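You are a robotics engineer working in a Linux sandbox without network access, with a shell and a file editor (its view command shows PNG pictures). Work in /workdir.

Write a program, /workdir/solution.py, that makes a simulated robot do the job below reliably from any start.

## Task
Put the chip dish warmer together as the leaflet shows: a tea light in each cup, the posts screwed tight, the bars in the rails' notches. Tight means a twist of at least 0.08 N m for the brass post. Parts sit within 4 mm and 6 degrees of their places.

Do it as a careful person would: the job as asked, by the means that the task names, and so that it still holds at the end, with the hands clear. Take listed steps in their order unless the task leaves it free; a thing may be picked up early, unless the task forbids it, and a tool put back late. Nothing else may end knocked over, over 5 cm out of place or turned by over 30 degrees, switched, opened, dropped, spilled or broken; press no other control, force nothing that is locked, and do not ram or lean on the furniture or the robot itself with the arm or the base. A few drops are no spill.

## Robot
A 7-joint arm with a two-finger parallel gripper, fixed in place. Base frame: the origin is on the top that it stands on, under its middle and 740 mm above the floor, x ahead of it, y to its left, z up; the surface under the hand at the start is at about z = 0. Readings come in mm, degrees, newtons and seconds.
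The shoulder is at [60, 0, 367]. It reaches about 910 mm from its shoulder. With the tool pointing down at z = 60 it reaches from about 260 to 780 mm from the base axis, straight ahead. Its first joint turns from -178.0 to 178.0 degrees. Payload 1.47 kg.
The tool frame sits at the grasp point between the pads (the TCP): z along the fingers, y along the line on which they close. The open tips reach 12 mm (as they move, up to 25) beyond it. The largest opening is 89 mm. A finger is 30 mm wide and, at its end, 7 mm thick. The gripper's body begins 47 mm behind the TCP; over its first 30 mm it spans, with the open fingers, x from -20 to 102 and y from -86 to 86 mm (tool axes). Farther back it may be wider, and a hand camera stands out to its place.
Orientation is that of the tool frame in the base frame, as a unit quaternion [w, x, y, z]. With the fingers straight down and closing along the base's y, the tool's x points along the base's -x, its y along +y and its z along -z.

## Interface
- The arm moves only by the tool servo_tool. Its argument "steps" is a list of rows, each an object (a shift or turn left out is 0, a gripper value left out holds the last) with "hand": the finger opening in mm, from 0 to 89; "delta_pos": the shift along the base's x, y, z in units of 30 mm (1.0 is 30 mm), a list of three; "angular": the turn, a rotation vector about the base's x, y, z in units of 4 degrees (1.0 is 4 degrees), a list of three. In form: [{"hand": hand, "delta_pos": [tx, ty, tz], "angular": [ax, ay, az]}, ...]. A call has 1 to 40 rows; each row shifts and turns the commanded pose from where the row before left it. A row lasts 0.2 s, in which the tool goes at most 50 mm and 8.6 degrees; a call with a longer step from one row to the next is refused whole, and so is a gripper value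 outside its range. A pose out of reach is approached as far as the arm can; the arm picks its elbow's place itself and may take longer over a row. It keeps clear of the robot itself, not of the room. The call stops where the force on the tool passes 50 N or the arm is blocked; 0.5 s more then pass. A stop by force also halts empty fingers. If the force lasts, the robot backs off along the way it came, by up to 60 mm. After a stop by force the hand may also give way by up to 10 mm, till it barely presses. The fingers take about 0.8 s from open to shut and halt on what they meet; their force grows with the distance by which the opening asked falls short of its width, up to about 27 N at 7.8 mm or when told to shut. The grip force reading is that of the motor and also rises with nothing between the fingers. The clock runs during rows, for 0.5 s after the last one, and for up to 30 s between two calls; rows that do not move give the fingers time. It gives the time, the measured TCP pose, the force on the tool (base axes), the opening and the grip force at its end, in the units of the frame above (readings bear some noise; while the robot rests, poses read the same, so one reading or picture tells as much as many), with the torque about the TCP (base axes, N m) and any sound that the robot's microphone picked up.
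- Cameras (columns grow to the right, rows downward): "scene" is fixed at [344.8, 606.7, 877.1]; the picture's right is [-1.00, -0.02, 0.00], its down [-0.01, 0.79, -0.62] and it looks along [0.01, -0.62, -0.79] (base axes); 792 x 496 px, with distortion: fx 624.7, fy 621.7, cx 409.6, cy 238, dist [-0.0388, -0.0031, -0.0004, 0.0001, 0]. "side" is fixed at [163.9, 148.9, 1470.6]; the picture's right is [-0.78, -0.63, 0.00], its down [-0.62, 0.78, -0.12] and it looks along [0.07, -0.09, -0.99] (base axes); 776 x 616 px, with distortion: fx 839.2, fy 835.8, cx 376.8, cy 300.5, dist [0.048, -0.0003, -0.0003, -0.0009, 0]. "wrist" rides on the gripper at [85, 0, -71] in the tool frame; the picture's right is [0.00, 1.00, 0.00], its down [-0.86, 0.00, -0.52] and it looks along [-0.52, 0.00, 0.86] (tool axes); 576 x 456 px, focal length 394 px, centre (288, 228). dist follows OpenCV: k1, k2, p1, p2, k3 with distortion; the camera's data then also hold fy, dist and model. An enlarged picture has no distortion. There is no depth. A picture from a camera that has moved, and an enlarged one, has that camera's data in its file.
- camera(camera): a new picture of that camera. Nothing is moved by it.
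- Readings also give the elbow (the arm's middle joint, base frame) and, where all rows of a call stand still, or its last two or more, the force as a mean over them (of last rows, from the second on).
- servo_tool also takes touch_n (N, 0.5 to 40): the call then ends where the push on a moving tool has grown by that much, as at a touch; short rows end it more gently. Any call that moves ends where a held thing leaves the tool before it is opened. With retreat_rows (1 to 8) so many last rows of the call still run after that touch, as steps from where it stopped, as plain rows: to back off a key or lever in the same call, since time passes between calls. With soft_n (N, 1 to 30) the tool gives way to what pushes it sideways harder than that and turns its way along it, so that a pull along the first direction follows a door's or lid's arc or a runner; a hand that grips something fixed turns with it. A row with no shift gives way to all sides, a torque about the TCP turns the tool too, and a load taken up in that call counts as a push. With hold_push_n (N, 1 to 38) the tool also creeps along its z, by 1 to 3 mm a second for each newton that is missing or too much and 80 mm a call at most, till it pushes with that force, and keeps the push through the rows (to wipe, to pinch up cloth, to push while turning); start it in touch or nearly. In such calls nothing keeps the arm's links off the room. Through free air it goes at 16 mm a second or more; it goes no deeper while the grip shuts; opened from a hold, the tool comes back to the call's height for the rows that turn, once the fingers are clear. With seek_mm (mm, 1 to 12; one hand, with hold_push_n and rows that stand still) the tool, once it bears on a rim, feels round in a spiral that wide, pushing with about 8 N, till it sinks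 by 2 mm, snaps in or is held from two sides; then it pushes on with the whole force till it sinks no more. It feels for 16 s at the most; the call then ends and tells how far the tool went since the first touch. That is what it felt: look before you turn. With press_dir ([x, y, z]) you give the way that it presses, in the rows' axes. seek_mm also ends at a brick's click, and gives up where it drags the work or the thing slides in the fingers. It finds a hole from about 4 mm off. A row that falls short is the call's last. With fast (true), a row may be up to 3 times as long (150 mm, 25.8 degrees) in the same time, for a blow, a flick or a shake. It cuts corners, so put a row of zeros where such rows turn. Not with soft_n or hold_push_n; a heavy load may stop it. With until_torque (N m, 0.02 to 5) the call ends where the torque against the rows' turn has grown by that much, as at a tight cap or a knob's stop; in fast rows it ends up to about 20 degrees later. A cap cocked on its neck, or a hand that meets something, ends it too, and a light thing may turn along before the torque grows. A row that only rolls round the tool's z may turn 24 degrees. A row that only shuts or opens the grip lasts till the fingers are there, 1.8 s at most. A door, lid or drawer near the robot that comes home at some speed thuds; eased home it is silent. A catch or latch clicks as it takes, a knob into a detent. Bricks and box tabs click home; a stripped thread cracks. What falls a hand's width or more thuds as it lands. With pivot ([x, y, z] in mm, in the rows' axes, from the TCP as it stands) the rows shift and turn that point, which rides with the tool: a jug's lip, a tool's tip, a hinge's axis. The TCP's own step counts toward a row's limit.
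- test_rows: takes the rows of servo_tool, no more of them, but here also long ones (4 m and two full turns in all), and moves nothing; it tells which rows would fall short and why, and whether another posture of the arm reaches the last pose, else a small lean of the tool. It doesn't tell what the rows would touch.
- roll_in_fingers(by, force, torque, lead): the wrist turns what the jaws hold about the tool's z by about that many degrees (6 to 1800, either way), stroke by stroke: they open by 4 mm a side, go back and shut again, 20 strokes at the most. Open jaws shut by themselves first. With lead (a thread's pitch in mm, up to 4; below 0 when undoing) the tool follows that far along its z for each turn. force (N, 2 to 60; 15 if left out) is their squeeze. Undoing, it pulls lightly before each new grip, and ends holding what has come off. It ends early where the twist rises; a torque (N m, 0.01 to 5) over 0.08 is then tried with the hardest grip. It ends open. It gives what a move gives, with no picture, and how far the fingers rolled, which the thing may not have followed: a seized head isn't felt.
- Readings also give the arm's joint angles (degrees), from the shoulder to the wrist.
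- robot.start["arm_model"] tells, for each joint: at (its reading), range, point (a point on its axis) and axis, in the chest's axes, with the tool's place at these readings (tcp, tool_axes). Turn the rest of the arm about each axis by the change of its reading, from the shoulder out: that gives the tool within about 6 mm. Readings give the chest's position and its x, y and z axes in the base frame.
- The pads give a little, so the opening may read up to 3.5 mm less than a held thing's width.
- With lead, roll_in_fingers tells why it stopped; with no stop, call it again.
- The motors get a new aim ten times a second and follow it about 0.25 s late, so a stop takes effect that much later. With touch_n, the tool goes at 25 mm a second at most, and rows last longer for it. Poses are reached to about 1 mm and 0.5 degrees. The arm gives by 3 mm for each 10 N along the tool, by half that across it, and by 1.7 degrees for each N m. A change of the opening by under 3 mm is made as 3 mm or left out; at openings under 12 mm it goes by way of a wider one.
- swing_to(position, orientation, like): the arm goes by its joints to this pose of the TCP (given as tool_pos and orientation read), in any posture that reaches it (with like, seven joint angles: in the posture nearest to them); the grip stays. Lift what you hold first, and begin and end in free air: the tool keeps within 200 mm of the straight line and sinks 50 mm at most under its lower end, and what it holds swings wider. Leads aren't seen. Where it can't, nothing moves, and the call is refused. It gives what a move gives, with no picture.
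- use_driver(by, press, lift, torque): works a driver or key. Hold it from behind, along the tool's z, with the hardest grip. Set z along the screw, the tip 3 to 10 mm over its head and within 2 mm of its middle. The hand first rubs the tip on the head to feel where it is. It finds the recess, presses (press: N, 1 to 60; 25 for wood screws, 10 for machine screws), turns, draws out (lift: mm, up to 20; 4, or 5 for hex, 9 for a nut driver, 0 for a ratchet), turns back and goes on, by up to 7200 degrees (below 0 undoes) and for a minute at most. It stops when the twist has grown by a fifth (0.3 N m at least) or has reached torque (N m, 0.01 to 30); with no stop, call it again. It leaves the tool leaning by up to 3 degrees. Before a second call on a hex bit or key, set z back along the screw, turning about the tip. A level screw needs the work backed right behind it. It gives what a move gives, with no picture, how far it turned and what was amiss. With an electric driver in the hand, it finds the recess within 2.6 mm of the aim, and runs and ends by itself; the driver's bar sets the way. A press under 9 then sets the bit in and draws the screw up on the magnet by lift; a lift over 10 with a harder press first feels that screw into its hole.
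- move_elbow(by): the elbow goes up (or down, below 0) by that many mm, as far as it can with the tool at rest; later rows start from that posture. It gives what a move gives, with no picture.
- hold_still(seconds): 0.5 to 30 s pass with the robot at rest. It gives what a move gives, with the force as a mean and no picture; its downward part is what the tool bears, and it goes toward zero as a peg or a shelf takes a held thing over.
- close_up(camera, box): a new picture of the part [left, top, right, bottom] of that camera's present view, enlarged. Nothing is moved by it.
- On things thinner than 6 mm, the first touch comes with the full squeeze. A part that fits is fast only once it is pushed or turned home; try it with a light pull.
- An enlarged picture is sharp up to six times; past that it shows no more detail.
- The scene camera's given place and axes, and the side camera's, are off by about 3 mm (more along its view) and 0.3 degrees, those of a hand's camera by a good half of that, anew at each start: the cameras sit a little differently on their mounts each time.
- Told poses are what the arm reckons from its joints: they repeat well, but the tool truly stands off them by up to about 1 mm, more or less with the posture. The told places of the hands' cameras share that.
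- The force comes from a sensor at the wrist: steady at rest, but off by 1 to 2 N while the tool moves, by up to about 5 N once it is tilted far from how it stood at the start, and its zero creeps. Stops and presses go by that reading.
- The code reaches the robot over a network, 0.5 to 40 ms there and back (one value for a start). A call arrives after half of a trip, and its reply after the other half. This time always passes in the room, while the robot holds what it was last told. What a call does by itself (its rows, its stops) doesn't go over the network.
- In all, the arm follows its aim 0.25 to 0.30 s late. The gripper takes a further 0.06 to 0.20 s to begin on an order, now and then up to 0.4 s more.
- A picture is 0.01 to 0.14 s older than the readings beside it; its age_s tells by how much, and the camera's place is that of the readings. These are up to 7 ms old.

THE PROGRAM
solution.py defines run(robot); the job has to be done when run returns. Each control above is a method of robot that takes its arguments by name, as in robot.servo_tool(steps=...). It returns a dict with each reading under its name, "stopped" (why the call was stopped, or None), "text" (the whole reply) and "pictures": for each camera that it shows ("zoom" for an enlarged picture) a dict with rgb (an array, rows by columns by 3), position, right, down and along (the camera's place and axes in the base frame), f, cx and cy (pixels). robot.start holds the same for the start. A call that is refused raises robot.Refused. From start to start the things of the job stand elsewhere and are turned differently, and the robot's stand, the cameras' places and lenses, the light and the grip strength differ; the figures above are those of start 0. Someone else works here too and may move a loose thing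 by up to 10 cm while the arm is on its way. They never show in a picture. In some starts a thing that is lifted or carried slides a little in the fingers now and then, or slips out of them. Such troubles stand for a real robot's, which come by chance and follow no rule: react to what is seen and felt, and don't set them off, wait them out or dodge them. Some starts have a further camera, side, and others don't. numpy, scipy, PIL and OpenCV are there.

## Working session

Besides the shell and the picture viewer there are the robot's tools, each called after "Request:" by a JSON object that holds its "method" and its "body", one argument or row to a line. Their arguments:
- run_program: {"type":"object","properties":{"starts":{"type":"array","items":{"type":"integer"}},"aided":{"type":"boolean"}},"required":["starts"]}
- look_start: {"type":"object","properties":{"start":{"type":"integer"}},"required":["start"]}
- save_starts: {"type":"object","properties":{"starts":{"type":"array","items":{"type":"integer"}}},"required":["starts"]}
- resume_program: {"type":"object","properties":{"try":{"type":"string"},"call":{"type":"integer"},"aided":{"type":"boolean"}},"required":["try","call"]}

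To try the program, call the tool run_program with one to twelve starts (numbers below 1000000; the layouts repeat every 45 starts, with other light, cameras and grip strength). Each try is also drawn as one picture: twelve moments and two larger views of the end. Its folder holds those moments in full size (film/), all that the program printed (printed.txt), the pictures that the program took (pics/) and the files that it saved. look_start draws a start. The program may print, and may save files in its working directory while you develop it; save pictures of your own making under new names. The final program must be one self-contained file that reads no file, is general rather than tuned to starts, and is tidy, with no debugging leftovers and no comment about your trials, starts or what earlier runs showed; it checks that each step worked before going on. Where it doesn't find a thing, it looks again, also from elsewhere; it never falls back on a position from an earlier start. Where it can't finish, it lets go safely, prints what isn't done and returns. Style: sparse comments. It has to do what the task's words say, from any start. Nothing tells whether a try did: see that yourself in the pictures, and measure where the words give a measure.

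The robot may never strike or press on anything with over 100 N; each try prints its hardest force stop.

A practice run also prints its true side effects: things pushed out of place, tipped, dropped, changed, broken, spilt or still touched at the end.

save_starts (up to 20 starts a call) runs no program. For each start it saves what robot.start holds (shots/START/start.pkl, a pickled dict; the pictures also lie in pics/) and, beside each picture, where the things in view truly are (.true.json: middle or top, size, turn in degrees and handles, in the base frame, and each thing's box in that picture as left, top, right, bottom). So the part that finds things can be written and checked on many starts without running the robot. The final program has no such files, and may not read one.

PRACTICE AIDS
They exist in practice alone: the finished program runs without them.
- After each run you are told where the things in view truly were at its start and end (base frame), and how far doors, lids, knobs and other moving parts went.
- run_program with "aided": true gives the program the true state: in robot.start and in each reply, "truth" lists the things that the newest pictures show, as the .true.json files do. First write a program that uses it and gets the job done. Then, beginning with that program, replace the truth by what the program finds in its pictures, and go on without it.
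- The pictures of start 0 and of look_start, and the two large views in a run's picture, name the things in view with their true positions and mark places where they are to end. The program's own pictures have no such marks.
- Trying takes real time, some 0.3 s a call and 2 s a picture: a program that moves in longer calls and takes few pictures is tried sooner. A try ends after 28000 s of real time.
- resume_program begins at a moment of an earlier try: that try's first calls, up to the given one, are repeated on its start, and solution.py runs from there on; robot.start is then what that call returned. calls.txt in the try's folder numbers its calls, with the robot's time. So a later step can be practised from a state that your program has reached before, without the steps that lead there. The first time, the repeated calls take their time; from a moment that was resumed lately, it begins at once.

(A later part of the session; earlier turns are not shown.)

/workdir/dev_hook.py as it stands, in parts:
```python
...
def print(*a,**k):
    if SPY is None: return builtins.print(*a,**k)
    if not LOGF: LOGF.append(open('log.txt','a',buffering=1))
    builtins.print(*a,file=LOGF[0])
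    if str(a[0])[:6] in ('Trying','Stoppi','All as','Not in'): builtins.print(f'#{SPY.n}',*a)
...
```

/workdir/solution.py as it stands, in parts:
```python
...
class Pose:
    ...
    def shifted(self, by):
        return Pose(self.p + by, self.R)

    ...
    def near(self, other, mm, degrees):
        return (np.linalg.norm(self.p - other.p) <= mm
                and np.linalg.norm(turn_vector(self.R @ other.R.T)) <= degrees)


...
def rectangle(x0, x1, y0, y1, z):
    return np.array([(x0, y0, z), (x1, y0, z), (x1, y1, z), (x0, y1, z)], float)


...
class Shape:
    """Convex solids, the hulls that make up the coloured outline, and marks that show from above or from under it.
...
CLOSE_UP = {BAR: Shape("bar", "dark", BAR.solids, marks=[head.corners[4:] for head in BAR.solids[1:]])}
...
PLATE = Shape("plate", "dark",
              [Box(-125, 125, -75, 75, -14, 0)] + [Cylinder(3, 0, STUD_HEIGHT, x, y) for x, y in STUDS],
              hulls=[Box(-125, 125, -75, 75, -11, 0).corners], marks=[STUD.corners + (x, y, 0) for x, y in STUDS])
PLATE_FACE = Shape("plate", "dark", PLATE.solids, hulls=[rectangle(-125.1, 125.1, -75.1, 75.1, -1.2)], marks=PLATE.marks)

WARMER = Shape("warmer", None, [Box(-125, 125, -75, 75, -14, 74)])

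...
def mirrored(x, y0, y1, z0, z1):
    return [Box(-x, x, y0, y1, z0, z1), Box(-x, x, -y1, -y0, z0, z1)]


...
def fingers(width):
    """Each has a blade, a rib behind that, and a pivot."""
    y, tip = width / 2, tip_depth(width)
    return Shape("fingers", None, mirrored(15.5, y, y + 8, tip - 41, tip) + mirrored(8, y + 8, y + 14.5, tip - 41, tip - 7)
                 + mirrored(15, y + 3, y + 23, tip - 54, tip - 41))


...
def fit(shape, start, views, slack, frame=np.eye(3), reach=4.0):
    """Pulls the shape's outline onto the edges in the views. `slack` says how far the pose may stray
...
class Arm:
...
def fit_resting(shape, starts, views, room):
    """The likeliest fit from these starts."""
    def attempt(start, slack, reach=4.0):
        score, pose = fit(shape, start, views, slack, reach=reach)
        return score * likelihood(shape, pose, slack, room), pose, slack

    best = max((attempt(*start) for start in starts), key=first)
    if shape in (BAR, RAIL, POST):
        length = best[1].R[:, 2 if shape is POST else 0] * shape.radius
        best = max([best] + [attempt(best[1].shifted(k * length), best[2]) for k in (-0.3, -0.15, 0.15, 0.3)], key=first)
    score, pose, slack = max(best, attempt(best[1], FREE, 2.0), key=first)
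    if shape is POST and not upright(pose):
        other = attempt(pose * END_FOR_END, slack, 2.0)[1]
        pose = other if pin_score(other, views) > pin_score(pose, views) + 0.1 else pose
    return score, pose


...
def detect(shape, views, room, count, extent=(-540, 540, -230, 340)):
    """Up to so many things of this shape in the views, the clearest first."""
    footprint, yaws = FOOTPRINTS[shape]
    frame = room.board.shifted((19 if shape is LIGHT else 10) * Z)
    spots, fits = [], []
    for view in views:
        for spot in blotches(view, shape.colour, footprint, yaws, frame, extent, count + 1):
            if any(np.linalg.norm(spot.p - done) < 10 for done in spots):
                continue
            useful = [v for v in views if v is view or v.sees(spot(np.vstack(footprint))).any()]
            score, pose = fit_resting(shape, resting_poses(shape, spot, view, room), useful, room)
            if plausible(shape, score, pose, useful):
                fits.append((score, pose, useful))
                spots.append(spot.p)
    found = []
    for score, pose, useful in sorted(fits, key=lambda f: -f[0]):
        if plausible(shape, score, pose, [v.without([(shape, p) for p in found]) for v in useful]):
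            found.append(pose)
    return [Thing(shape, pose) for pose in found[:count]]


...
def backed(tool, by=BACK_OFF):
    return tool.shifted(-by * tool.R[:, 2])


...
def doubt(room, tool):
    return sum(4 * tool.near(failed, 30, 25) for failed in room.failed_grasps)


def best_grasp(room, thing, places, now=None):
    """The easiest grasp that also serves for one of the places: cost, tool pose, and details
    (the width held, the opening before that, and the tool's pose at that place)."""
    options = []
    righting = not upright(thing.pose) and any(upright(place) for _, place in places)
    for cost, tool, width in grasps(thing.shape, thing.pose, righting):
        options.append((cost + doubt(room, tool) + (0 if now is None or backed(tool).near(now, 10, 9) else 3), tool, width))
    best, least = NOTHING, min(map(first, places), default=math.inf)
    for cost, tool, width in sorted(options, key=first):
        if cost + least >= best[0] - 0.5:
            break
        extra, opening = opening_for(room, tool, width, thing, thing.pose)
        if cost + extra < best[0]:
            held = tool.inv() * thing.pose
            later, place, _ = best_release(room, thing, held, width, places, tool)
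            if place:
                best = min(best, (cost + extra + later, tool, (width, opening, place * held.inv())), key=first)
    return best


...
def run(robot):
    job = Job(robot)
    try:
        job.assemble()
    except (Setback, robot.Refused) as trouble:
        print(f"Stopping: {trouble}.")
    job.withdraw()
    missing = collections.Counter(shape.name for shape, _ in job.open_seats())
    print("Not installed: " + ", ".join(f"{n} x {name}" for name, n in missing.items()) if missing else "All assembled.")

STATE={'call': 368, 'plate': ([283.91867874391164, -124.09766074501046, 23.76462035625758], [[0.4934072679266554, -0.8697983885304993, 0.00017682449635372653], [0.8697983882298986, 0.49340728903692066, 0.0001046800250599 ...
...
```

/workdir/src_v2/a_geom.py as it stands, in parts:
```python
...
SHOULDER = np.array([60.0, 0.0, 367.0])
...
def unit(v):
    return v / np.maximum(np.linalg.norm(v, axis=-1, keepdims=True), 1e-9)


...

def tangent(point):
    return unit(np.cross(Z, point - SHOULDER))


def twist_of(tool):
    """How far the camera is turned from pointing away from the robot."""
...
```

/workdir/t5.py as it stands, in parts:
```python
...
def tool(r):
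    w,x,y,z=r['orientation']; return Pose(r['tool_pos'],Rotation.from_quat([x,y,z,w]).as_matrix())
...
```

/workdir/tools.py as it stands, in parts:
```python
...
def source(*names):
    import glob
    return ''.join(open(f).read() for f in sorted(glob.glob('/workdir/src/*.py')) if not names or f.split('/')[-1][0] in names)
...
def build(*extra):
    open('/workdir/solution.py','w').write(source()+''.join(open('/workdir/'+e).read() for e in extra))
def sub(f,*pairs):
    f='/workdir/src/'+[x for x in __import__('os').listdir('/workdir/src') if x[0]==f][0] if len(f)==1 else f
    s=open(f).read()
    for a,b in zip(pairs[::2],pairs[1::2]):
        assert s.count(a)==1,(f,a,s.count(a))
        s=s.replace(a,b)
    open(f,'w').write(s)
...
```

View /workdir/v/a.png

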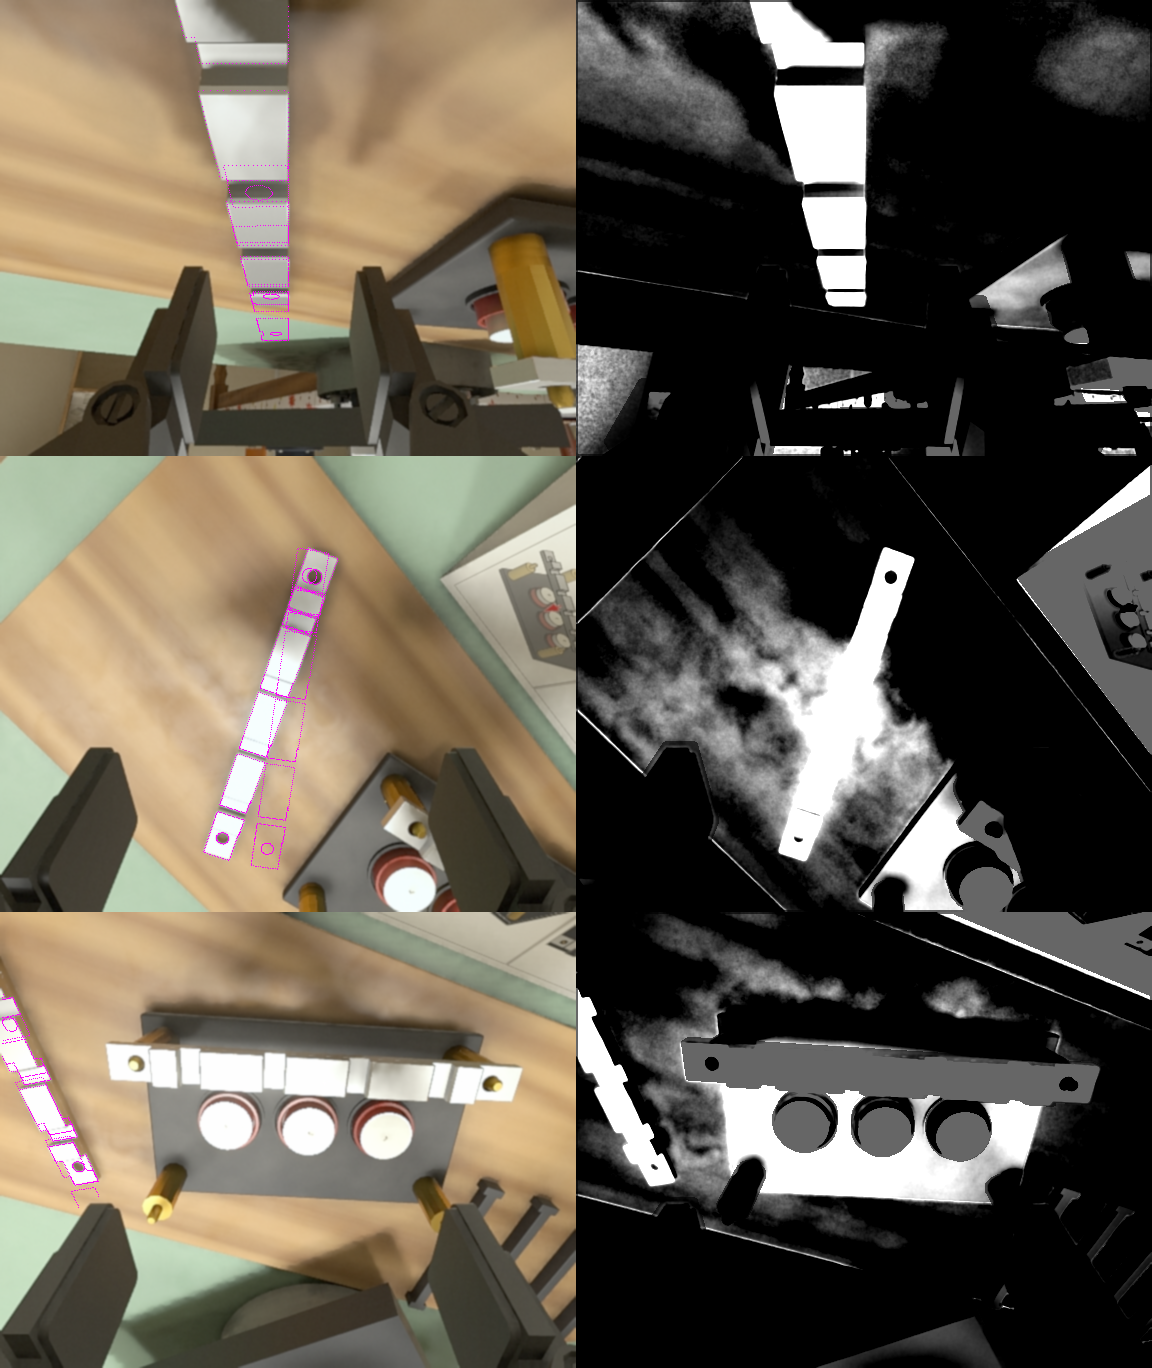

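View /workdir/runs/049_start35/film.png

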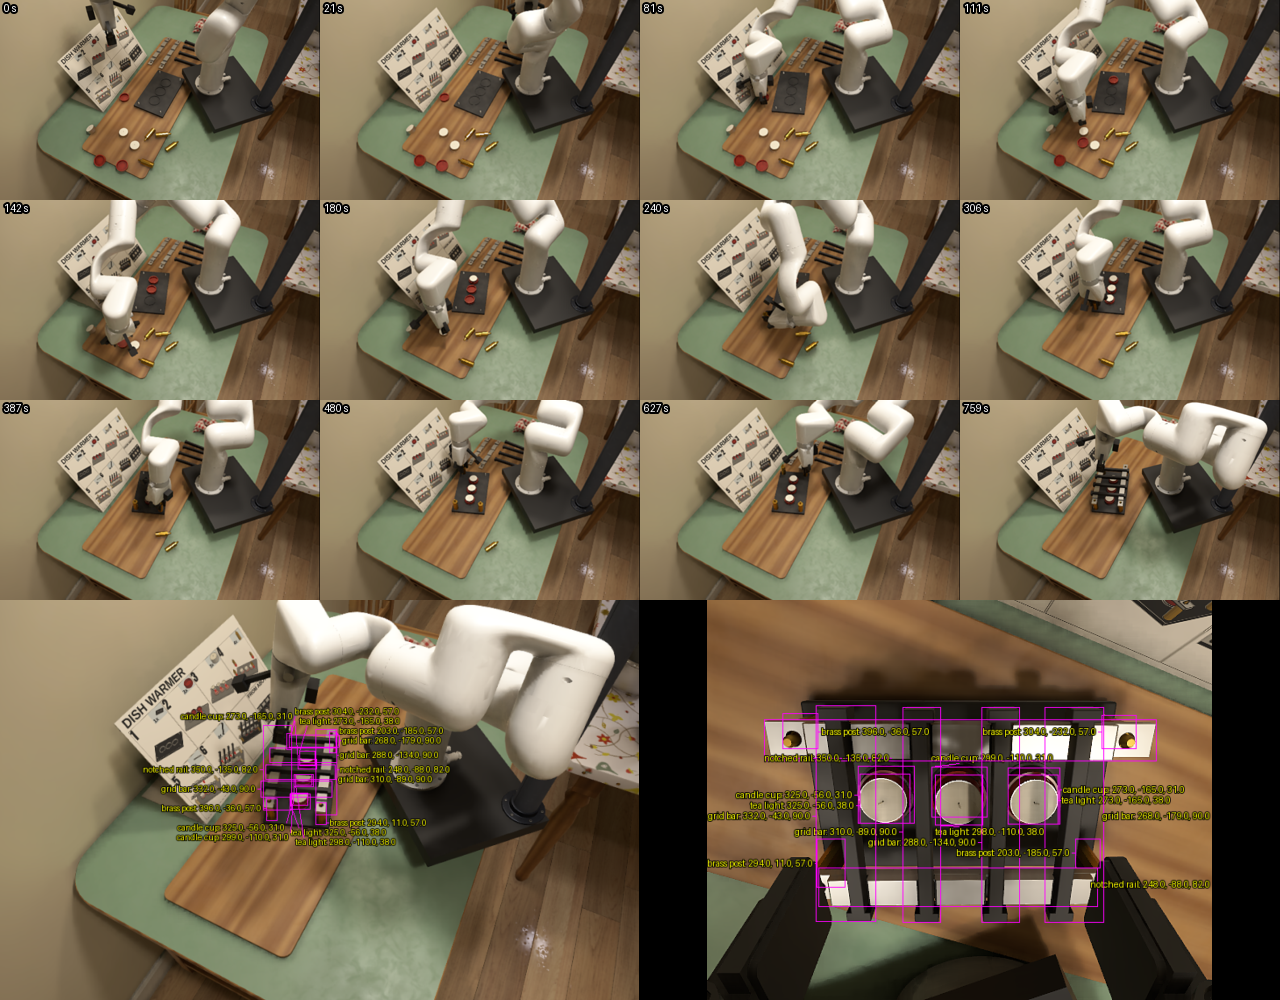

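```bash
cd /workdir; awk 'length>120{print FILENAME": "FNR": "length}' src/*.py; ls runs/049_start35 runs/049_start35/film | head -40; python3 -m pyflakes --version; python3 -c "import pycodestyle" 
```

```text
src/c_parts.py: 34: 121
src/c_parts.py: 60: 123
src/g_find.py: 85: 121
src/h_plan.py: 117: 124
src/i_handle.py: 221: 122
src/j_job.py: 286: 121
runs/049_start35:
calls.txt
film
film.png
log.txt
o0013_0.jpg
o0013_1.jpg
o0013_2.jpg
o0013_3.jpg
o0013_4.jpg
o0013_5.jpg
o0017_6.jpg
o0026_7.jpg
o0028_8.jpg
o0032_9.jpg
o0040_10.jpg
o0042_11.jpg
o0051_12.jpg
o0051_13.jpg
o0051_14.jpg
o0053_15.jpg
o0057_16.jpg
o0064_17.jpg
o0066_18.jpg
o0070_19.jpg
o0077_20.jpg
o0079_21.jpg
o0083_22.jpg
o0090_23.jpg
o0092_24.jpg
o0096_25.jpg
o0103_26.jpg
o0107_27.jpg
o0112_28.jpg
o0117_29.jpg
o0121_30.jpg
o0123_31.jpg
o0127_32.jpg
o0132_33.jpg
o0138_34.jpg
python3.13: No module named pyflakes
Traceback (most recent call last):
  File "<string>", line 1, in <module>
    import pycodestyle
ModuleNotFoundError: No module named 'pycodestyle'
```

```bash
cd /workdir && cp -r src src_v3 && python3 - <<'E'
from tools import *
sub('c','''PLATE_FACE = Shape("plate", "dark", PLATE.solids, hulls=[rectangle(-125.1, 125.1, -75.1, 75.1, -1.2)], marks=PLATE.marks)

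''','''PLATE_FACE = Shape("plate", "dark", PLATE.solids,
                   hulls=[rectangle(-125.1, 125.1, -75.1, 75.1, -1.2)], marks=PLATE.marks)
''','''    return Shape("fingers", None, mirrored(15.5, y, y + 8, tip - 41, tip) + mirrored(8, y + 8, y + 14.5, tip - 41, tip - 7)
                 + mirrored(15, y + 3, y + 23, tip - 54, tip - 41))
''','''    blades, ribs = mirrored(15.5, y, y + 8, tip - 41, tip), mirrored(8, y + 8, y + 14.5, tip - 41, tip - 7)
    pivots = mirrored(15, y + 3, y + 23, tip - 54, tip - 41)
    return Shape("fingers", None, blades + ribs + pivots)
''','''    """Each has a blade, a rib behind that, and a pivot."""
''','')
sub('g','''        best = max([best] + [attempt(best[1].shifted(k * length), best[2]) for k in (-0.3, -0.15, 0.15, 0.3)], key=first)
''','''        slid = [attempt(best[1].shifted(k * length), best[2]) for k in (-0.3, -0.15, 0.15, 0.3)]
        best = max([best] + slid, key=first)
''')
sub('h','''        options.append((cost + doubt(room, tool) + (0 if now is None or backed(tool).near(now, 10, 9) else 3), tool, width))
''','''        detour = now is not None and not backed(tool).near(now, 10, 9)
        options.append((cost + doubt(room, tool) + 3 * detour, tool, width))
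''')
sub('i','''        fits = []
        for share, start, slack in tries:
            score, pose = fit(CLOSE_UP.get(thing.shape, thing.shape), tool * start, [view], slack, tool.R, reach=slack[0])
''','''        shape, fits = CLOSE_UP.get(thing.shape, thing.shape), []
        for share, start, slack in tries:
            score, pose = fit(shape, tool * start, [view], slack, tool.R, reach=slack[0])
''')
sub('j','''    print("Not installed: " + ", ".join(f"{n} x {name}" for name, n in missing.items()) if missing else "All assembled.")
''','''    listed = ", ".join(f"{n} x {name}" for name, n in missing.items())
    print(f"Not installed: {listed}." if missing else "All assembled.")
''')
E
cat > lint.py <<'E'
import ast,re,collections
from tools import source
s=source(); t=ast.parse(s)
for i,l in enumerate(s.split('\n'),1):
    if len(l)>120: print('long',i,l[:60])
words=collections.Counter(re.findall(r'[A-Za-z_]\w*',s))
for n in ast.walk(t):
    names=[]
    if isinstance(n,(ast.FunctionDef,ast.ClassDef)): names=[n.name]
    elif isinstance(n,ast.Import): names=[a.asname or a.name for a in n.names]
    for m in names:
        if words[m]<2 and m not in('run',) and not m.startswith('__'): print('unused',m)
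for n in t.body:
    if isinstance(n,ast.Assign):
        for x in ast.walk(n.targets[0]):
            if isinstance(x,ast.Name) and words[x.id]<2: print('unused const',x.id)
for f in ast.walk(t):
    if isinstance(f,ast.FunctionDef):
        st={x.id for x in ast.walk(f) if isinstance(x,ast.Name) and isinstance(x.ctx,ast.Store)}|{a.arg for a in f.args.args}
        ld={x.id for x in ast.walk(f) if isinstance(x,ast.Name) and isinstance(x.ctx,ast.Load)}
        for v in st-ld-{'_','self'}: print('unused local',f.name,v)
attrs=collections.Counter((x.attr,type(x.ctx).__name__) for x in ast.walk(t) if isinstance(x,ast.Attribute))
for (a,c) in attrs:
    if c=='Store' and (a,'Load') not in attrs: print('unused attr',a)
E
python3 lint.py; python3 -c "from tools import *; build('dev_hook.py')"; python3 -m py_compile solution.py && timeout 500 python3 mock.py 36 39 | tail -8
```

```text
unused tangent
36 ok 16 16s rows 297s picks 25 unwinds 9+0 nudges 0 limits 0 U [0.5 0.6 1.2] ['E64', 'E52', 'E52', 'E69'] UNWIND[105] cup(l0,t13)>l0,t11,o15 drag(81,t-57,c15) drag(23,t-31,c15) SLIDE cup(l0,t1)>l0,t-1,o15 cup(l0,t-16)>l0,t-49,o15 cup(l-0,t8)>l0,t47,o15 tea(l0,t-7)>l0,t-7,o15 tea(l0,t-9)>l0,t0,o15 tea(l0,t7)>l0,t-19,o15UNWIND[28] pos(l50,t43)>l-40,t4,o15 pos(l0,t4)E64>l0,t-4,o15UNWIND[114]UNWIND[175] pos(l-35,t59)>l55,t-47,o15UNWIND[180] pos(l0,t0)E52>l0,t3,o15UNWIND[17] pos(l50,t-22)>l-40,t-5,o15UNWIND[57] pos(l0,t-5)E52>l0,t4,o15 pos(l-0,t15)>l-0,t-34,o15 pos(l55,t-35)>l-35,t-5,o15 pos(l0,t-5)E69>l0,t-2,o15 rai(l0,t-56)>l0,t-90,o15UNWIND[92] rai(l-30,t-60)>l-30,t-88,o15UNWIND[54] bar(l0,t53)>l0,t6,o15 bar(l0,t59)>l0,t-5,o15 bar(l-10,t45)>l-10,t16,o15 bar(l-10,t33)>l-10,t-16,o15
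39 ok 16 20s rows 291s picks 25 unwinds 5+0 nudges 0 limits 0 U [0.9 1.5 1.6] ['E57', 'E54', 'E43', 'E63'] UNWIND[105] drag(81,t-57,c15) drag(23,t-31,c15) SLIDEUNWIND[25] cup(l0,t2)>l0,t3,o15 cup(l0,t7)>l0,t49,o15 cup(l0,t8)>l0,t47,o15 tea(l0,t5)>l0,t5,o15 tea(l0,t15)>l0,t-3,o15 tea(l0,t6)>l0,t-13,o15UNWIND[34] pos(l55,t-89)>l-35,t-11,o15UNWIND[74] pos(l0,t3)E57>l0,t-4,o15 pos(l-35,t77)>l55,t-42,o15UNWIND[180] pos(l0,t5)E54>l0,t3,o15 pos(l0,t-72)>l0,t4,o15 pos(l-35,t4)>l55,t-50,o15 pos(l0,t-3)E43>l0,t4,o15 pos(l10,t-6)>l10,t-35,o15 pos(l55,t-35)>l-35,t-5,o15 pos(l0,t-5)E63>l0,t-2,o15 rai(l0,t-26)>l0,t-90,o15 rai(l-30,t-55)>l-30,t-88,o15 bar(l0,t53)>l0,t6,o15 bar(l0,t59)>l0,t-5,o15 bar(l-10,t45)>l-10,t16,o15 bar(l-10,t33)>l-10,t-16,o15
```

```bash
cd /workdir && python3 - <<'E'
from tools import *
sub('a','''def tangent(point):
    return unit(np.cross(Z, point - SHOULDER))


''','')
build('dev_hook.py')
E
python3 lint.py; grep -n "tangent" dev_hook.py mock.py
```

```text
(no output)
```

Request:
{"method": "run_program", "body": {
  "starts": [126,129,130,131,132,134,137,138,139,145,146,147],
  "aided": false
}}

```text
start 126: the program ran to its end; ended at 773 s after 380 calls; force stops 0; side effects: none; picture: runs/056_start126/film.png
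truly, at the start (base frame, mm): candle cup middle [578.0, 149.0, 17.0], turned 34.0 degrees; tea light middle [666.0, 84.0, 16.0], turned 36.0 degrees; candle cup middle [564.0, -8.0, 17.0], turned -166.0 degrees; tea light middle [380.0, 48.0, 20.0], turned 15.0 degrees; candle cup middle [376.0, -167.0, 17.0], turned -123.0 degrees; tea light middle [594.0, 62.0, 20.0], turned 95.0 degrees; notched rail middle [168.0, -380.0, 18.0], turned -135.0 degrees; notched rail middle [122.0, -334.0, 18.0], turned -135.0 degrees; grid bar middle [99.0, -191.0, 18.0], turned -135.0 degrees; grid bar middle [59.0, -231.0, 18.0], turned -135.0 degrees; grid bar middle [20.0, -270.0, 18.0], turned -135.0 degrees; grid bar middle [-20.0, -310.0, 18.0], turned -135.0 degrees; brass post middle [468.0, 236.0, 21.0], turned -17.0 degrees; brass post middle [423.0, 138.0, 21.0], turned -91.0 degrees; brass post middle [342.0, 148.0, 21.0], turned -47.0 degrees; brass post middle [392.0, 212.0, 21.0], turned 1.0 degrees
truly, at the end (base frame, mm): candle cup middle [274.0, -164.0, 31.0], turned -26.0 degrees; tea light middle [325.0, -55.0, 38.0], turned 74.0 degrees; candle cup middle [325.0, -55.0, 31.0], turned -145.0 degrees; tea light middle [299.0, -109.0, 38.0], turned 14.0 degrees; candle cup middle [299.0, -110.0, 31.0], turned -177.0 degrees; tea light middle [273.0, -163.0, 38.0], turned 55.0 degrees; notched rail middle [249.0, -86.0, 82.0], turned -115.0 degrees; notched rail middle [350.0, -133.0, 82.0], turned -115.0 degrees; grid bar middle [330.0, -42.0, 90.0], turned -115.0 degrees; grid bar middle [267.0, -178.0, 90.0], turned -114.0 degrees; grid bar middle [289.0, -133.0, 90.0], turned -115.0 degrees; grid bar middle [310.0, -87.0, 90.0], turned -114.0 degrees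; brass post middle [395.0, -35.0, 57.0], turned -21.0 degrees; brass post middle [304.0, -231.0, 57.0], turned -64.0 degrees; brass post middle [203.0, -184.0, 57.0], turned -109.0 degrees; brass post middle [294.0, 12.0, 57.0], turned -14.0 degrees
#380 All assembled.

start 129: the program ran to its end; ended at 728 s after 347 calls; force stops 0; side effects: none; picture: runs/056_start129/film.png
truly, at the start (base frame, mm): candle cup middle [657.0, 86.0, 16.0], turned 56.0 degrees; tea light middle [545.0, 77.0, 20.0], turned 45.0 degrees; candle cup middle [564.0, -18.0, 17.0], turned -50.0 degrees; tea light middle [471.0, 112.0, 20.0], turned -177.0 degrees; candle cup middle [485.0, -61.0, 17.0], turned 165.0 degrees; tea light middle [387.0, 59.0, 20.0], turned -82.0 degrees; notched rail middle [125.0, -467.0, 18.0], turned 72.0 degrees; notched rail middle [122.0, -334.0, 18.0], turned -135.0 degrees; grid bar middle [99.0, -191.0, 18.0], turned -135.0 degrees; grid bar middle [59.0, -231.0, 18.0], turned -135.0 degrees; grid bar middle [20.0, -270.0, 18.0], turned -135.0 degrees; grid bar middle [-20.0, -310.0, 18.0], turned -135.0 degrees; brass post middle [385.0, 254.0, 14.0], turned -155.0 degrees; brass post middle [377.0, 190.0, 21.0], turned -148.0 degrees; brass post middle [307.0, 89.0, 21.0], turned -141.0 degrees; brass post middle [301.0, 176.0, 11.0], turned 120.0 degrees
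truly, at the end (base frame, mm): candle cup middle [324.0, -58.0, 31.0], turned 91.0 degrees; tea light middle [298.0, -112.0, 38.0], turned 48.0 degrees; candle cup middle [271.0, -166.0, 31.0], turned -89.0 degrees; tea light middle [271.0, -166.0, 38.0], turned 136.0 degrees; candle cup middle [299.0, -111.0, 31.0], turned -171.0 degrees; tea light middle [324.0, -57.0, 38.0], turned -85.0 degrees; notched rail middle [348.0, -136.0, 82.0], turned 64.0 degrees; notched rail middle [247.0, -88.0, 82.0], turned -116.0 degrees; grid bar middle [330.0, -44.0, 90.0], turned -116.0 degrees; grid bar middle [265.0, -179.0, 90.0], turned -116.0 degrees; grid bar middle [287.0, -135.0, 90.0], turned -116.0 degrees; grid bar middle [308.0, -90.0, 90.0], turned -115.0 degrees; brass post middle [301.0, -233.0, 57.0], turned -128.0 degrees; brass post middle [294.0, 10.0, 57.0], turned -14.0 degrees; brass post middle [395.0, -39.0, 57.0], turned -20.0 degrees; brass post middle [200.0, -184.0, 57.0], turned -20.0 degrees
#347 All assembled.

start 130: the program ran to its end; ended at 742 s after 360 calls; force stops 0; side effects: none; picture: runs/056_start130/film.png
truly, at the start (base frame, mm): candle cup middle [554.0, -9.0, 17.0], turned -123.0 degrees; tea light middle [523.0, 142.0, 20.0], turned -135.0 degrees; candle cup middle [561.0, 189.0, 14.0], turned 62.0 degrees; tea light middle [360.0, 67.0, 20.0], turned -37.0 degrees; candle cup middle [418.0, -125.0, 17.0], turned -53.0 degrees; tea light middle [410.0, 28.0, 20.0], turned -135.0 degrees; notched rail middle [168.0, -380.0, 18.0], turned -135.0 degrees; notched rail middle [122.0, -334.0, 18.0], turned -135.0 degrees; grid bar middle [99.0, -191.0, 18.0], turned -135.0 degrees; grid bar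 middle [59.0, -231.0, 18.0], turned -135.0 degrees; grid bar middle [20.0, -270.0, 18.0], turned -135.0 degrees; grid bar middle [-20.0, -310.0, 18.0], turned -135.0 degrees; brass post middle [488.0, 245.0, 21.0], turned -33.0 degrees; brass post middle [401.0, 185.0, 21.0], turned -97.0 degrees; brass post middle [395.0, 130.0, 21.0], turned -143.0 degrees; brass post middle [281.0, 144.0, 12.0], turned 33.0 degrees
truly, at the end (base frame, mm): candle cup middle [272.0, -164.0, 31.0], turned -167.0 degrees; tea light middle [271.0, -164.0, 38.0], turned 175.0 degrees; candle cup middle [323.0, -57.0, 31.0], turned 64.0 degrees; tea light middle [323.0, -57.0, 38.0], turned -31.0 degrees; candle cup middle [297.0, -112.0, 31.0], turned -16.0 degrees; tea light middle [296.0, -112.0, 38.0], turned -137.0 degrees; notched rail middle [247.0, -87.0, 82.0], turned -116.0 degrees; notched rail middle [347.0, -136.0, 82.0], turned -116.0 degrees; grid bar middle [329.0, -44.0, 90.0], turned -115.0 degrees; grid bar middle [264.0, -180.0, 90.0], turned -116.0 degrees; grid bar middle [287.0, -134.0, 90.0], turned -115.0 degrees; grid bar middle [308.0, -89.0, 90.0], turned -115.0 degrees; brass post middle [294.0, 11.0, 57.0], turned 163.0 degrees; brass post middle [395.0, -38.0, 57.0], turned -65.0 degrees; brass post middle [301.0, -233.0, 57.0], turned 118.0 degrees; brass post middle [200.0, -184.0, 57.0], turned -50.0 degrees
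#360 All assembled.

start 131: the program ran to its end; ended at 746 s after 384 calls; force stops 0; side effects: none; picture: runs/056_start131/film.png
truly, at the start (base frame, mm): candle cup middle [644.0, 101.0, 15.0], turned 161.0 degrees; tea light middle [573.0, 76.0, 20.0], turned 42.0 degrees; candle cup middle [478.0, 79.0, 17.0], turned 56.0 degrees; tea light middle [538.0, 135.0, 20.0], turned -151.0 degrees; candle cup middle [465.0, -56.0, 17.0], turned 122.0 degrees; tea light middle [410.0, 28.0, 20.0], turned -135.0 degrees; notched rail middle [210.0, -363.0, 18.0], turned 44.0 degrees; notched rail middle [122.0, -334.0, 18.0], turned -135.0 degrees; grid bar middle [99.0, -191.0, 18.0], turned -135.0 degrees; grid bar middle [59.0, -231.0, 18.0], turned -135.0 degrees; grid bar middle [20.0, -270.0, 18.0], turned -135.0 degrees; grid bar middle [-20.0, -310.0, 18.0], turned -135.0 degrees; brass post middle [488.0, 277.0, 15.0], turned -12.0 degrees; brass post middle [386.0, 170.0, 21.0], turned -93.0 degrees; brass post middle [365.0, 227.0, 11.0], turned 26.0 degrees; brass post middle [346.0, 53.0, 21.0], turned -75.0 degrees
truly, at the end (base frame, mm): candle cup middle [321.0, -64.0, 31.0], turned -163.0 degrees; tea light middle [320.0, -65.0, 38.0], turned 42.0 degrees; candle cup middle [267.0, -172.0, 31.0], turned 4.0 degrees; tea light middle [266.0, -172.0, 38.0], turned 153.0 degrees; candle cup middle [293.0, -118.0, 31.0], turned 62.0 degrees; tea light middle [293.0, -117.0, 38.0], turned 156.0 degrees; notched rail middle [244.0, -94.0, 82.0], turned 64.0 degrees; notched rail middle [343.0, -143.0, 82.0], turned -116.0 degrees; grid bar middle [326.0, -52.0, 90.0], turned -117.0 degrees; grid bar middle [260.0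, -185.0, 90.0], turned -117.0 degrees; grid bar middle [282.0, -141.0, 90.0], turned -116.0 degrees; grid bar middle [305.0, -96.0, 90.0], turned -117.0 degrees; brass post middle [297.0, -240.0, 57.0], turned -148.0 degrees; brass post middle [292.0, 3.0, 57.0], turned -26.0 degrees; brass post middle [196.0, -191.0, 57.0], turned -88.0 degrees; brass post middle [392.0, -46.0, 57.0], turned 148.0 degrees
#199 Trying again: the post is not where it was.
#306 Trying again: the rail is not where it was.
#384 All assembled.

start 132: the program ran to its end; ended at 770 s after 367 calls; force stops 0; side effects: none; picture: runs/056_start132/film.png
truly, at the start (base frame, mm): candle cup middle [647.0, 48.0, 16.0], turned 120.0 degrees; tea light middle [601.0, 112.0, 20.0], turned 52.0 degrees; candle cup middle [512.0, 144.0, 17.0], turned 136.0 degrees; tea light middle [456.0, 114.0, 20.0], turned 138.0 degrees; candle cup middle [446.0, -13.0, 17.0], turned -85.0 degrees; tea light middle [382.0, 84.0, 20.0], turned -170.0 degrees; notched rail middle [168.0, -380.0, 18.0], turned -135.0 degrees; notched rail middle [71.0, -418.0, 18.0], turned 47.0 degrees; grid bar middle [99.0, -191.0, 18.0], turned -135.0 degrees; grid bar middle [59.0, -231.0, 18.0], turned -135.0 degrees; grid bar middle [20.0, -270.0, 18.0], turned -135.0 degrees; grid bar middle [-20.0, -310.0, 18.0], turned -135.0 degrees; brass post middle [467.0, 315.0, 11.0], turned 8.0 degrees; brass post middle [277.0, 141.0, 12.0], turned -176.0 degrees; brass post middle [363.0, 232.0, 11.0], turned 108.0 degrees; brass post middle [341.0, 188.0, 18.0], turned -174.0 degrees
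truly, at the end (base frame, mm): candle cup middle [324.0, -56.0, 31.0], turned 46.0 degrees; tea light middle [324.0, -56.0, 38.0], turned 63.0 degrees; candle cup middle [271.0, -163.0, 31.0], turned 87.0 degrees; tea light middle [271.0, -162.0, 38.0], turned 91.0 degrees; candle cup middle [298.0, -111.0, 31.0], turned -47.0 degrees; tea light middle [297.0, -111.0, 38.0], turned 178.0 degrees; notched rail middle [349.0, -135.0, 82.0], turned -116.0 degrees; notched rail middle [248.0, -85.0, 82.0], turned 64.0 degrees; grid bar middle [331.0, -43.0, 90.0], turned -116.0 degrees; grid bar middle [265.0, -177.0, 90.0], turned -116.0 degrees; grid bar middle [287.0, -132.0, 90.0], turned -116.0 degrees; grid bar middle [310.0, -87.0, 90.0], turned -116.0 degrees; brass post middle [295.0, 12.0, 57.0], turned -81.0 degrees; brass post middle [200.0, -182.0, 57.0], turned -30.0 degrees; brass post middle [301.0, -231.0, 57.0], turned 48.0 degrees; brass post middle [396.0, -37.0, 57.0], turned 148.0 degrees
#107 Trying again: the post is not where it was.
#367 All assembled.

start 134: the program ran to its end; ended at 787 s after 383 calls; force stops 0; side effects: none; picture: runs/056_start134/film.png
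truly, at the start (base frame, mm): candle cup middle [608.0, 82.0, 17.0], turned -50.0 degrees; tea light middle [590.0, 4.0, 20.0], turned -137.0 degrees; candle cup middle [543.0, 199.0, 16.0], turned 131.0 degrees; tea light middle [525.0, 120.0, 20.0], turned -23.0 degrees; candle cup middle [296.0, -253.0, 17.0], turned 75.0 degrees; tea light middle [476.0, 162.0, 20.0], turned 165.0 degrees; notched rail middle [168.0, -380.0, 18.0], turned -135.0 degrees; notched rail middle [122.0, -334.0, 18.0], turned -135.0 degrees; grid bar middle [99.0, -191.0, 18.0], turned -135.0 degrees; grid bar middle [59.0, -231.0, 18.0], turned -135.0 degrees; grid bar middle [20.0, -270.0, 18.0], turned -135.0 degrees; grid bar middle [-20.0, -310.0, 18.0], turned -135.0 degrees; brass post middle [393.0, 268.0, 11.0], turned -172.0 degrees; brass post middle [390.0, 183.0, 21.0], turned 44.0 degrees; brass post middle [316.0, 202.0, 11.0], turned 96.0 degrees; brass post middle [308.0, 128.0, 21.0], turned -32.0 degrees
truly, at the end (base frame, mm): candle cup middle [296.0, -111.0, 31.0], turned -28.0 degrees; tea light middle [271.0, -167.0, 38.0], turned -171.0 degrees; candle cup middle [323.0, -58.0, 31.0], turned 137.0 degrees; tea light middle [322.0, -58.0, 38.0], turned -25.0 degrees; candle cup middle [272.0, -166.0, 31.0], turned 125.0 degrees; tea light middle [296.0, -111.0, 38.0], turned 84.0 degrees; notched rail middle [247.0, -87.0, 82.0], turned -116.0 degrees; notched rail middle [347.0, -135.0, 82.0], turned -116.0 degrees; grid bar middle [329.0, -44.0, 90.0], turned -116.0 degrees; grid bar middle [265.0, -179.0, 90.0], turned -115.0 degrees; grid bar middle [286.0, -134.0, 90.0], turned -115.0 degrees; grid bar middle [310.0, -90.0, 90.0], turned -116.0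 degrees; brass post middle [293.0, 10.0, 57.0], turned 148.0 degrees; brass post middle [394.0, -38.0, 57.0], turned 16.0 degrees; brass post middle [200.0, -184.0, 57.0], turned 10.0 degrees; brass post middle [301.0, -233.0, 57.0], turned -62.0 degrees
#383 All assembled.

start 137: the program ran to its end; ended at 707 s after 353 calls; force stops 0; side effects: none; picture: runs/056_start137/film.png
truly, at the start (base frame, mm): candle cup middle [603.0, 66.0, 17.0], turned 48.0 degrees; tea light middle [542.0, 185.0, 20.0], turned -124.0 degrees; candle cup middle [562.0, 5.0, 17.0], turned -109.0 degrees; tea light middle [443.0, 117.0, 20.0], turned 61.0 degrees; candle cup middle [402.0, -137.0, 17.0], turned 179.0 degrees; tea light middle [410.0, 28.0, 20.0], turned -135.0 degrees; notched rail middle [168.0, -380.0, 18.0], turned -135.0 degrees; notched rail middle [122.0, -334.0, 18.0], turned -135.0 degrees; grid bar middle [99.0, -191.0, 18.0], turned -135.0 degrees; grid bar middle [59.0, -231.0, 18.0], turned -135.0 degrees; grid bar middle [20.0, -270.0, 18.0], turned -135.0 degrees; grid bar middle [-20.0, -310.0, 18.0], turned -135.0 degrees; brass post middle [535.0, 300.0, 11.0], turned 70.0 degrees; brass post middle [361.0, 237.0, 11.0], turned 175.0 degrees; brass post middle [353.0, 170.0, 21.0], turned 85.0 degrees; brass post middle [265.0, 159.0, 11.0], turned -149.0 degrees
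truly, at the end (base frame, mm): candle cup middle [287.0, -126.0, 31.0], turned 67.0 degrees; tea light middle [315.0, -72.0, 38.0], turned -124.0 degrees; candle cup middle [258.0, -178.0, 31.0], turned -156.0 degrees; tea light middle [258.0, -177.0, 38.0], turned 4.0 degrees; candle cup middle [315.0, -72.0, 31.0], turned -133.0 degrees; tea light middle [287.0, -126.0, 38.0], turned -162.0 degrees; notched rail middle [237.0, -99.0, 82.0], turned -118.0 degrees; notched rail middle [336.0, -152.0, 82.0], turned -119.0 degrees; grid bar middle [323.0, -60.0, 90.0], turned -118.0 degrees; grid bar middle [250.0, -192.0, 90.0], turned -118.0 degrees; grid bar middle [274.0, -148.0, 90.0], turned -118.0 degrees; grid bar middle [298.0, -104.0, 90.0], turned -119.0 degrees; brass post middle [289.0, -4.0, 57.0], turned 37.0 degrees; brass post middle [388.0, -57.0, 57.0], turned 139.0 degrees; brass post middle [284.0, -247.0, 57.0], turned -39.0 degrees; brass post middle [186.0, -193.0, 57.0], turned 136.0 degrees
#353 All assembled.

start 138: the program ran to its end; ended at 769 s after 382 calls; force stops 0; side effects: none; picture: runs/056_start138/film.png
truly, at the start (base frame, mm): candle cup middle [606.0, 79.0, 17.0], turned -168.0 degrees; tea light middle [549.0, 197.0, 17.0], turned 161.0 degrees; candle cup middle [551.0, -5.0, 17.0], turned 78.0 degrees; tea light middle [497.0, 98.0, 20.0], turned -90.0 degrees; candle cup middle [474.0, -85.0, 17.0], turned 71.0 degrees; tea light middle [420.0, 86.0, 20.0], turned 130.0 degrees; notched rail middle [168.0, -380.0, 18.0], turned -135.0 degrees; notched rail middle [122.0, -334.0, 18.0], turned -135.0 degrees; grid bar middle [99.0, -191.0, 18.0], turned -135.0 degrees; grid bar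 middle [59.0, -231.0, 18.0], turned -135.0 degrees; grid bar middle [20.0, -270.0, 18.0], turned -135.0 degrees; grid bar middle [-20.0, -310.0, 18.0], turned -135.0 degrees; brass post middle [389.0, 258.0, 11.0], turned 133.0 degrees; brass post middle [304.0, 83.0, 21.0], turned -51.0 degrees; brass post middle [444.0, 154.0, 21.0], turned -177.0 degrees; brass post middle [364.0, 192.0, 21.0], turned -84.0 degrees
truly, at the end (base frame, mm): candle cup middle [323.0, -58.0, 31.0], turned -153.0 degrees; tea light middle [323.0, -58.0, 38.0], turned 174.0 degrees; candle cup middle [271.0, -166.0, 31.0], turned 36.0 degrees; tea light middle [296.0, -112.0, 38.0], turned -92.0 degrees; candle cup middle [297.0, -112.0, 31.0], turned -5.0 degrees; tea light middle [270.0, -166.0, 38.0], turned 80.0 degrees; notched rail middle [248.0, -88.0, 82.0], turned -116.0 degrees; notched rail middle [348.0, -137.0, 82.0], turned -116.0 degrees; grid bar middle [330.0, -45.0, 90.0], turned -116.0 degrees; grid bar middle [265.0, -179.0, 90.0], turned -116.0 degrees; grid bar middle [287.0, -135.0, 90.0], turned -116.0 degrees; grid bar middle [309.0, -89.0, 90.0], turned -116.0 degrees; brass post middle [301.0, -234.0, 57.0], turned 22.0 degrees; brass post middle [394.0, -39.0, 57.0], turned 147.0 degrees; brass post middle [293.0, 9.0, 57.0], turned 39.0 degrees; brass post middle [200.0, -185.0, 57.0], turned -88.0 degrees
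#46 Trying again: stopped in row 4: the held thing left the tool; the commanded pose is now the measured one.
#287 Trying again: the post won't tighten.
#363 Trying again: stopped in row 4: the held thing left the tool; the commanded pose is now the measured one.
#382 All assembled.

start 139: the program ran to its end; ended at 772 s after 377 calls; force stops 0; side effects: none; picture: runs/056_start139/film.png
truly, at the start (base frame, mm): candle cup middle [629.0, 49.0, 17.0], turned 104.0 degrees; tea light middle [566.0, -18.0, 20.0], turned 54.0 degrees; candle cup middle [508.0, 39.0, 17.0], turned -63.0 degrees; tea light middle [554.0, 175.0, 20.0], turned -18.0 degrees; candle cup middle [496.0, -64.0, 17.0], turned 130.0 degrees; tea light middle [549.0, 90.0, 20.0], turned 142.0 degrees; notched rail middle [95.0, -437.0, 18.0], turned -132.0 degrees; notched rail middle [122.0, -334.0, 18.0], turned -135.0 degrees; grid bar middle [99.0, -191.0, 18.0], turned -135.0 degrees; grid bar middle [59.0, -231.0, 18.0], turned -135.0 degrees; grid bar middle [20.0, -270.0, 18.0], turned -135.0 degrees; grid bar middle [-20.0, -310.0, 18.0], turned -135.0 degrees; brass post middle [365.0, 251.0, 11.0], turned 14.0 degrees; brass post middle [385.0, 164.0, 21.0], turned -152.0 degrees; brass post middle [296.0, 178.0, 11.0], turned 56.0 degrees; brass post middle [341.0, 200.0, 11.0], turned 148.0 degrees
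truly, at the end (base frame, mm): candle cup middle [325.0, -58.0, 31.0], turned 112.0 degrees; tea light middle [297.0, -113.0, 38.0], turned 31.0 degrees; candle cup middle [271.0, -166.0, 31.0], turned -99.0 degrees; tea light middle [270.0, -166.0, 38.0], turned -72.0 degrees; candle cup middle [298.0, -113.0, 31.0], turned 156.0 degrees; tea light middle [324.0, -58.0, 38.0], turned 106.0 degrees; notched rail middle [348.0, -138.0, 82.0], turned -116.0 degrees; notched rail middle [248.0, -87.0, 82.0], turned -116.0 degrees; grid bar middle [332.0, -46.0, 90.0], turned -117.0 degrees; grid bar middle [265.0, -180.0, 90.0], turned -117.0 degrees; grid bar middle [287.0, -135.0, 90.0], turned -117.0 degrees; grid bar middle [309.0, -90.0, 90.0], turned -117.0 degrees; brass post middle [296.0, 9.0, 57.0], turned 158.0 degrees; brass post middle [396.0, -41.0, 57.0], turned -36.0 degrees; brass post middle [299.0, -234.0, 57.0], turned 58.0 degrees; brass post middle [199.0, -184.0, 57.0], turned 74.0 degrees
#377 All assembled.

start 145: the program ran to its end; ended at 778 s after 370 calls; force stops 0; side effects: none; picture: runs/056_start145/film.png
truly, at the start (base frame, mm): candle cup middle [411.0, 36.0, 17.0], turned 105.0 degrees; tea light middle [630.0, 39.0, 20.0], turned -14.0 degrees; candle cup middle [554.0, 152.0, 17.0], turned -111.0 degrees; tea light middle [441.0, 114.0, 20.0], turned -37.0 degrees; candle cup middle [414.0, -139.0, 17.0], turned -32.0 degrees; tea light middle [583.0, -4.0, 20.0], turned -68.0 degrees; notched rail middle [168.0, -380.0, 18.0], turned -135.0 degrees; notched rail middle [122.0, -334.0, 18.0], turned -135.0 degrees; grid bar middle [99.0, -191.0, 18.0], turned -135.0 degrees; grid bar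 middle [59.0, -231.0, 18.0], turned -135.0 degrees; grid bar middle [-79.0, -342.0, 9.0], turned -152.0 degrees; grid bar middle [-20.0, -310.0, 18.0], turned -135.0 degrees; brass post middle [466.0, 175.0, 21.0], turned -96.0 degrees; brass post middle [281.0, 152.0, 11.0], turned 90.0 degrees; brass post middle [361.0, 221.0, 11.0], turned 135.0 degrees; brass post middle [343.0, 250.0, 11.0], turned 132.0 degrees
truly, at the end (base frame, mm): candle cup middle [296.0, -113.0, 31.0], turned 114.0 degrees; tea light middle [296.0, -113.0, 38.0], turned -18.0 degrees; candle cup middle [270.0, -166.0, 31.0], turned -171.0 degrees; tea light middle [269.0, -165.0, 38.0], turned -88.0 degrees; candle cup middle [322.0, -59.0, 31.0], turned -4.0 degrees; tea light middle [321.0, -59.0, 38.0], turned -46.0 degrees; notched rail middle [246.0, -86.0, 82.0], turned -117.0 degrees; notched rail middle [347.0, -136.0, 82.0], turned -116.0 degrees; grid bar middle [262.0, -179.0, 90.0], turned -116.0 degrees; grid bar middle [307.0, -89.0, 90.0], turned -117.0 degrees; grid bar middle [330.0, -43.0, 90.0], turned -117.0 degrees; grid bar middle [285.0, -134.0, 90.0], turned -116.0 degrees; brass post middle [394.0, -40.0, 57.0], turned 159.0 degrees; brass post middle [294.0, 10.0, 57.0], turned 120.0 degrees; brass post middle [298.0, -234.0, 57.0], turned -139.0 degrees; brass post middle [198.0, -184.0, 57.0], turned 5.0 degrees
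#370 All assembled.

start 146: the program ran to its end; ended at 713 s after 354 calls; force stops 0; side effects: none; picture: runs/056_start146/film.png
truly, at the start (base frame, mm): candle cup middle [621.0, 60.0, 17.0], turned 98.0 degrees; tea light middle [553.0, 123.0, 20.0], turned 50.0 degrees; candle cup middle [510.0, 193.0, 17.0], turned -8.0 degrees; tea light middle [444.0, 112.0, 20.0], turned 28.0 degrees; candle cup middle [456.0, -70.0, 17.0], turned 30.0 degrees; tea light middle [386.0, 20.0, 20.0], turned -59.0 degrees; notched rail middle [168.0, -380.0, 18.0], turned -135.0 degrees; notched rail middle [122.0, -334.0, 18.0], turned -135.0 degrees; grid bar middle [99.0, -191.0, 18.0], turned -135.0 degrees; grid bar middle [59.0, -231.0, 18.0], turned -135.0 degrees; grid bar middle [20.0, -270.0, 18.0], turned -135.0 degrees; grid bar middle [-20.0, -310.0, 18.0], turned -135.0 degrees; brass post middle [397.0, 307.0, 11.0], turned -46.0 degrees; brass post middle [318.0, 176.0, 13.0], turned -149.0 degrees; brass post middle [327.0, 132.0, 21.0], turned -134.0 degrees; brass post middle [372.0, 195.0, 21.0], turned -94.0 degrees
truly, at the end (base frame, mm): candle cup middle [324.0, -56.0, 31.0], turned 105.0 degrees; tea light middle [298.0, -111.0, 38.0], turned 34.0 degrees; candle cup middle [298.0, -111.0, 31.0], turned -112.0 degrees; tea light middle [272.0, -164.0, 38.0], turned -33.0 degrees; candle cup middle [272.0, -165.0, 31.0], turned 9.0 degrees; tea light middle [323.0, -56.0, 38.0], turned -106.0 degrees; notched rail middle [248.0, -87.0, 82.0], turned -116.0 degrees; notched rail middle [349.0, -135.0, 82.0], turned -116.0 degrees; grid bar middle [331.0, -44.0, 90.0], turned -115.0 degrees; grid bar middle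 [266.0, -178.0, 90.0], turned -116.0 degrees; grid bar middle [287.0, -133.0, 90.0], turned -115.0 degrees; grid bar middle [309.0, -89.0, 90.0], turned -115.0 degrees; brass post middle [396.0, -38.0, 57.0], turned -88.0 degrees; brass post middle [201.0, -184.0, 57.0], turned 111.0 degrees; brass post middle [295.0, 10.0, 57.0], turned -1.0 degrees; brass post middle [301.0, -233.0, 57.0], turned -80.0 degrees
#354 All assembled.

start 147: the program ran to its end; ended at 731 s after 345 calls; force stops 0; side effects: none; picture: runs/056_start147/film.png
truly, at the start (base frame, mm): candle cup middle [593.0, 128.0, 17.0], turned 147.0 degrees; tea light middle [648.0, 44.0, 17.0], turned -51.0 degrees; candle cup middle [494.0, 162.0, 17.0], turned 160.0 degrees; tea light middle [499.0, 43.0, 20.0], turned -67.0 degrees; candle cup middle [453.0, -27.0, 17.0], turned -78.0 degrees; tea light middle [550.0, -4.0, 20.0], turned -169.0 degrees; notched rail middle [168.0, -380.0, 18.0], turned -135.0 degrees; notched rail middle [122.0, -334.0, 18.0], turned -135.0 degrees; grid bar middle [99.0, -191.0, 18.0], turned -135.0 degrees; grid bar middle [59.0, -231.0, 18.0], turned -135.0 degrees; grid bar middle [-73.0, -353.0, 9.0], turned 40.0 degrees; grid bar middle [-20.0, -310.0, 18.0], turned -135.0 degrees; brass post middle [358.0, 247.0, 11.0], turned -22.0 degrees; brass post middle [384.0, 130.0, 21.0], turned -154.0 degrees; brass post middle [338.0, 210.0, 11.0], turned -151.0 degrees; brass post middle [285.0, 159.0, 11.0], turned 146.0 degrees
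truly, at the end (base frame, mm): candle cup middle [274.0, -165.0, 31.0], turned 94.0 degrees; tea light middle [325.0, -56.0, 38.0], turned -121.0 degrees; candle cup middle [298.0, -110.0, 31.0], turned 151.0 degrees; tea light middle [298.0, -109.0, 38.0], turned -69.0 degrees; candle cup middle [324.0, -56.0, 31.0], turned -40.0 degrees; tea light middle [274.0, -164.0, 38.0], turned 152.0 degrees; notched rail middle [249.0, -87.0, 82.0], turned -116.0 degrees; notched rail middle [349.0, -136.0, 82.0], turned -116.0 degrees; grid bar middle [268.0, -180.0, 90.0], turned -116.0 degrees; grid bar middle [310.0, -88.0, 90.0], turned -116.0 degrees; grid bar middle [333.0, -43.0, 90.0], turned -116.0 degrees; grid bar middle [289.0, -134.0, 90.0], turned -116.0 degrees; brass post middle [303.0, -232.0, 57.0], turned -62.0 degrees; brass post middle [396.0, -37.0, 57.0], turned -18.0 degrees; brass post middle [295.0, 11.0, 57.0], turned 146.0 degrees; brass post middle [202.0, -183.0, 57.0], turned 95.0 degrees
#345 All assembled.
```

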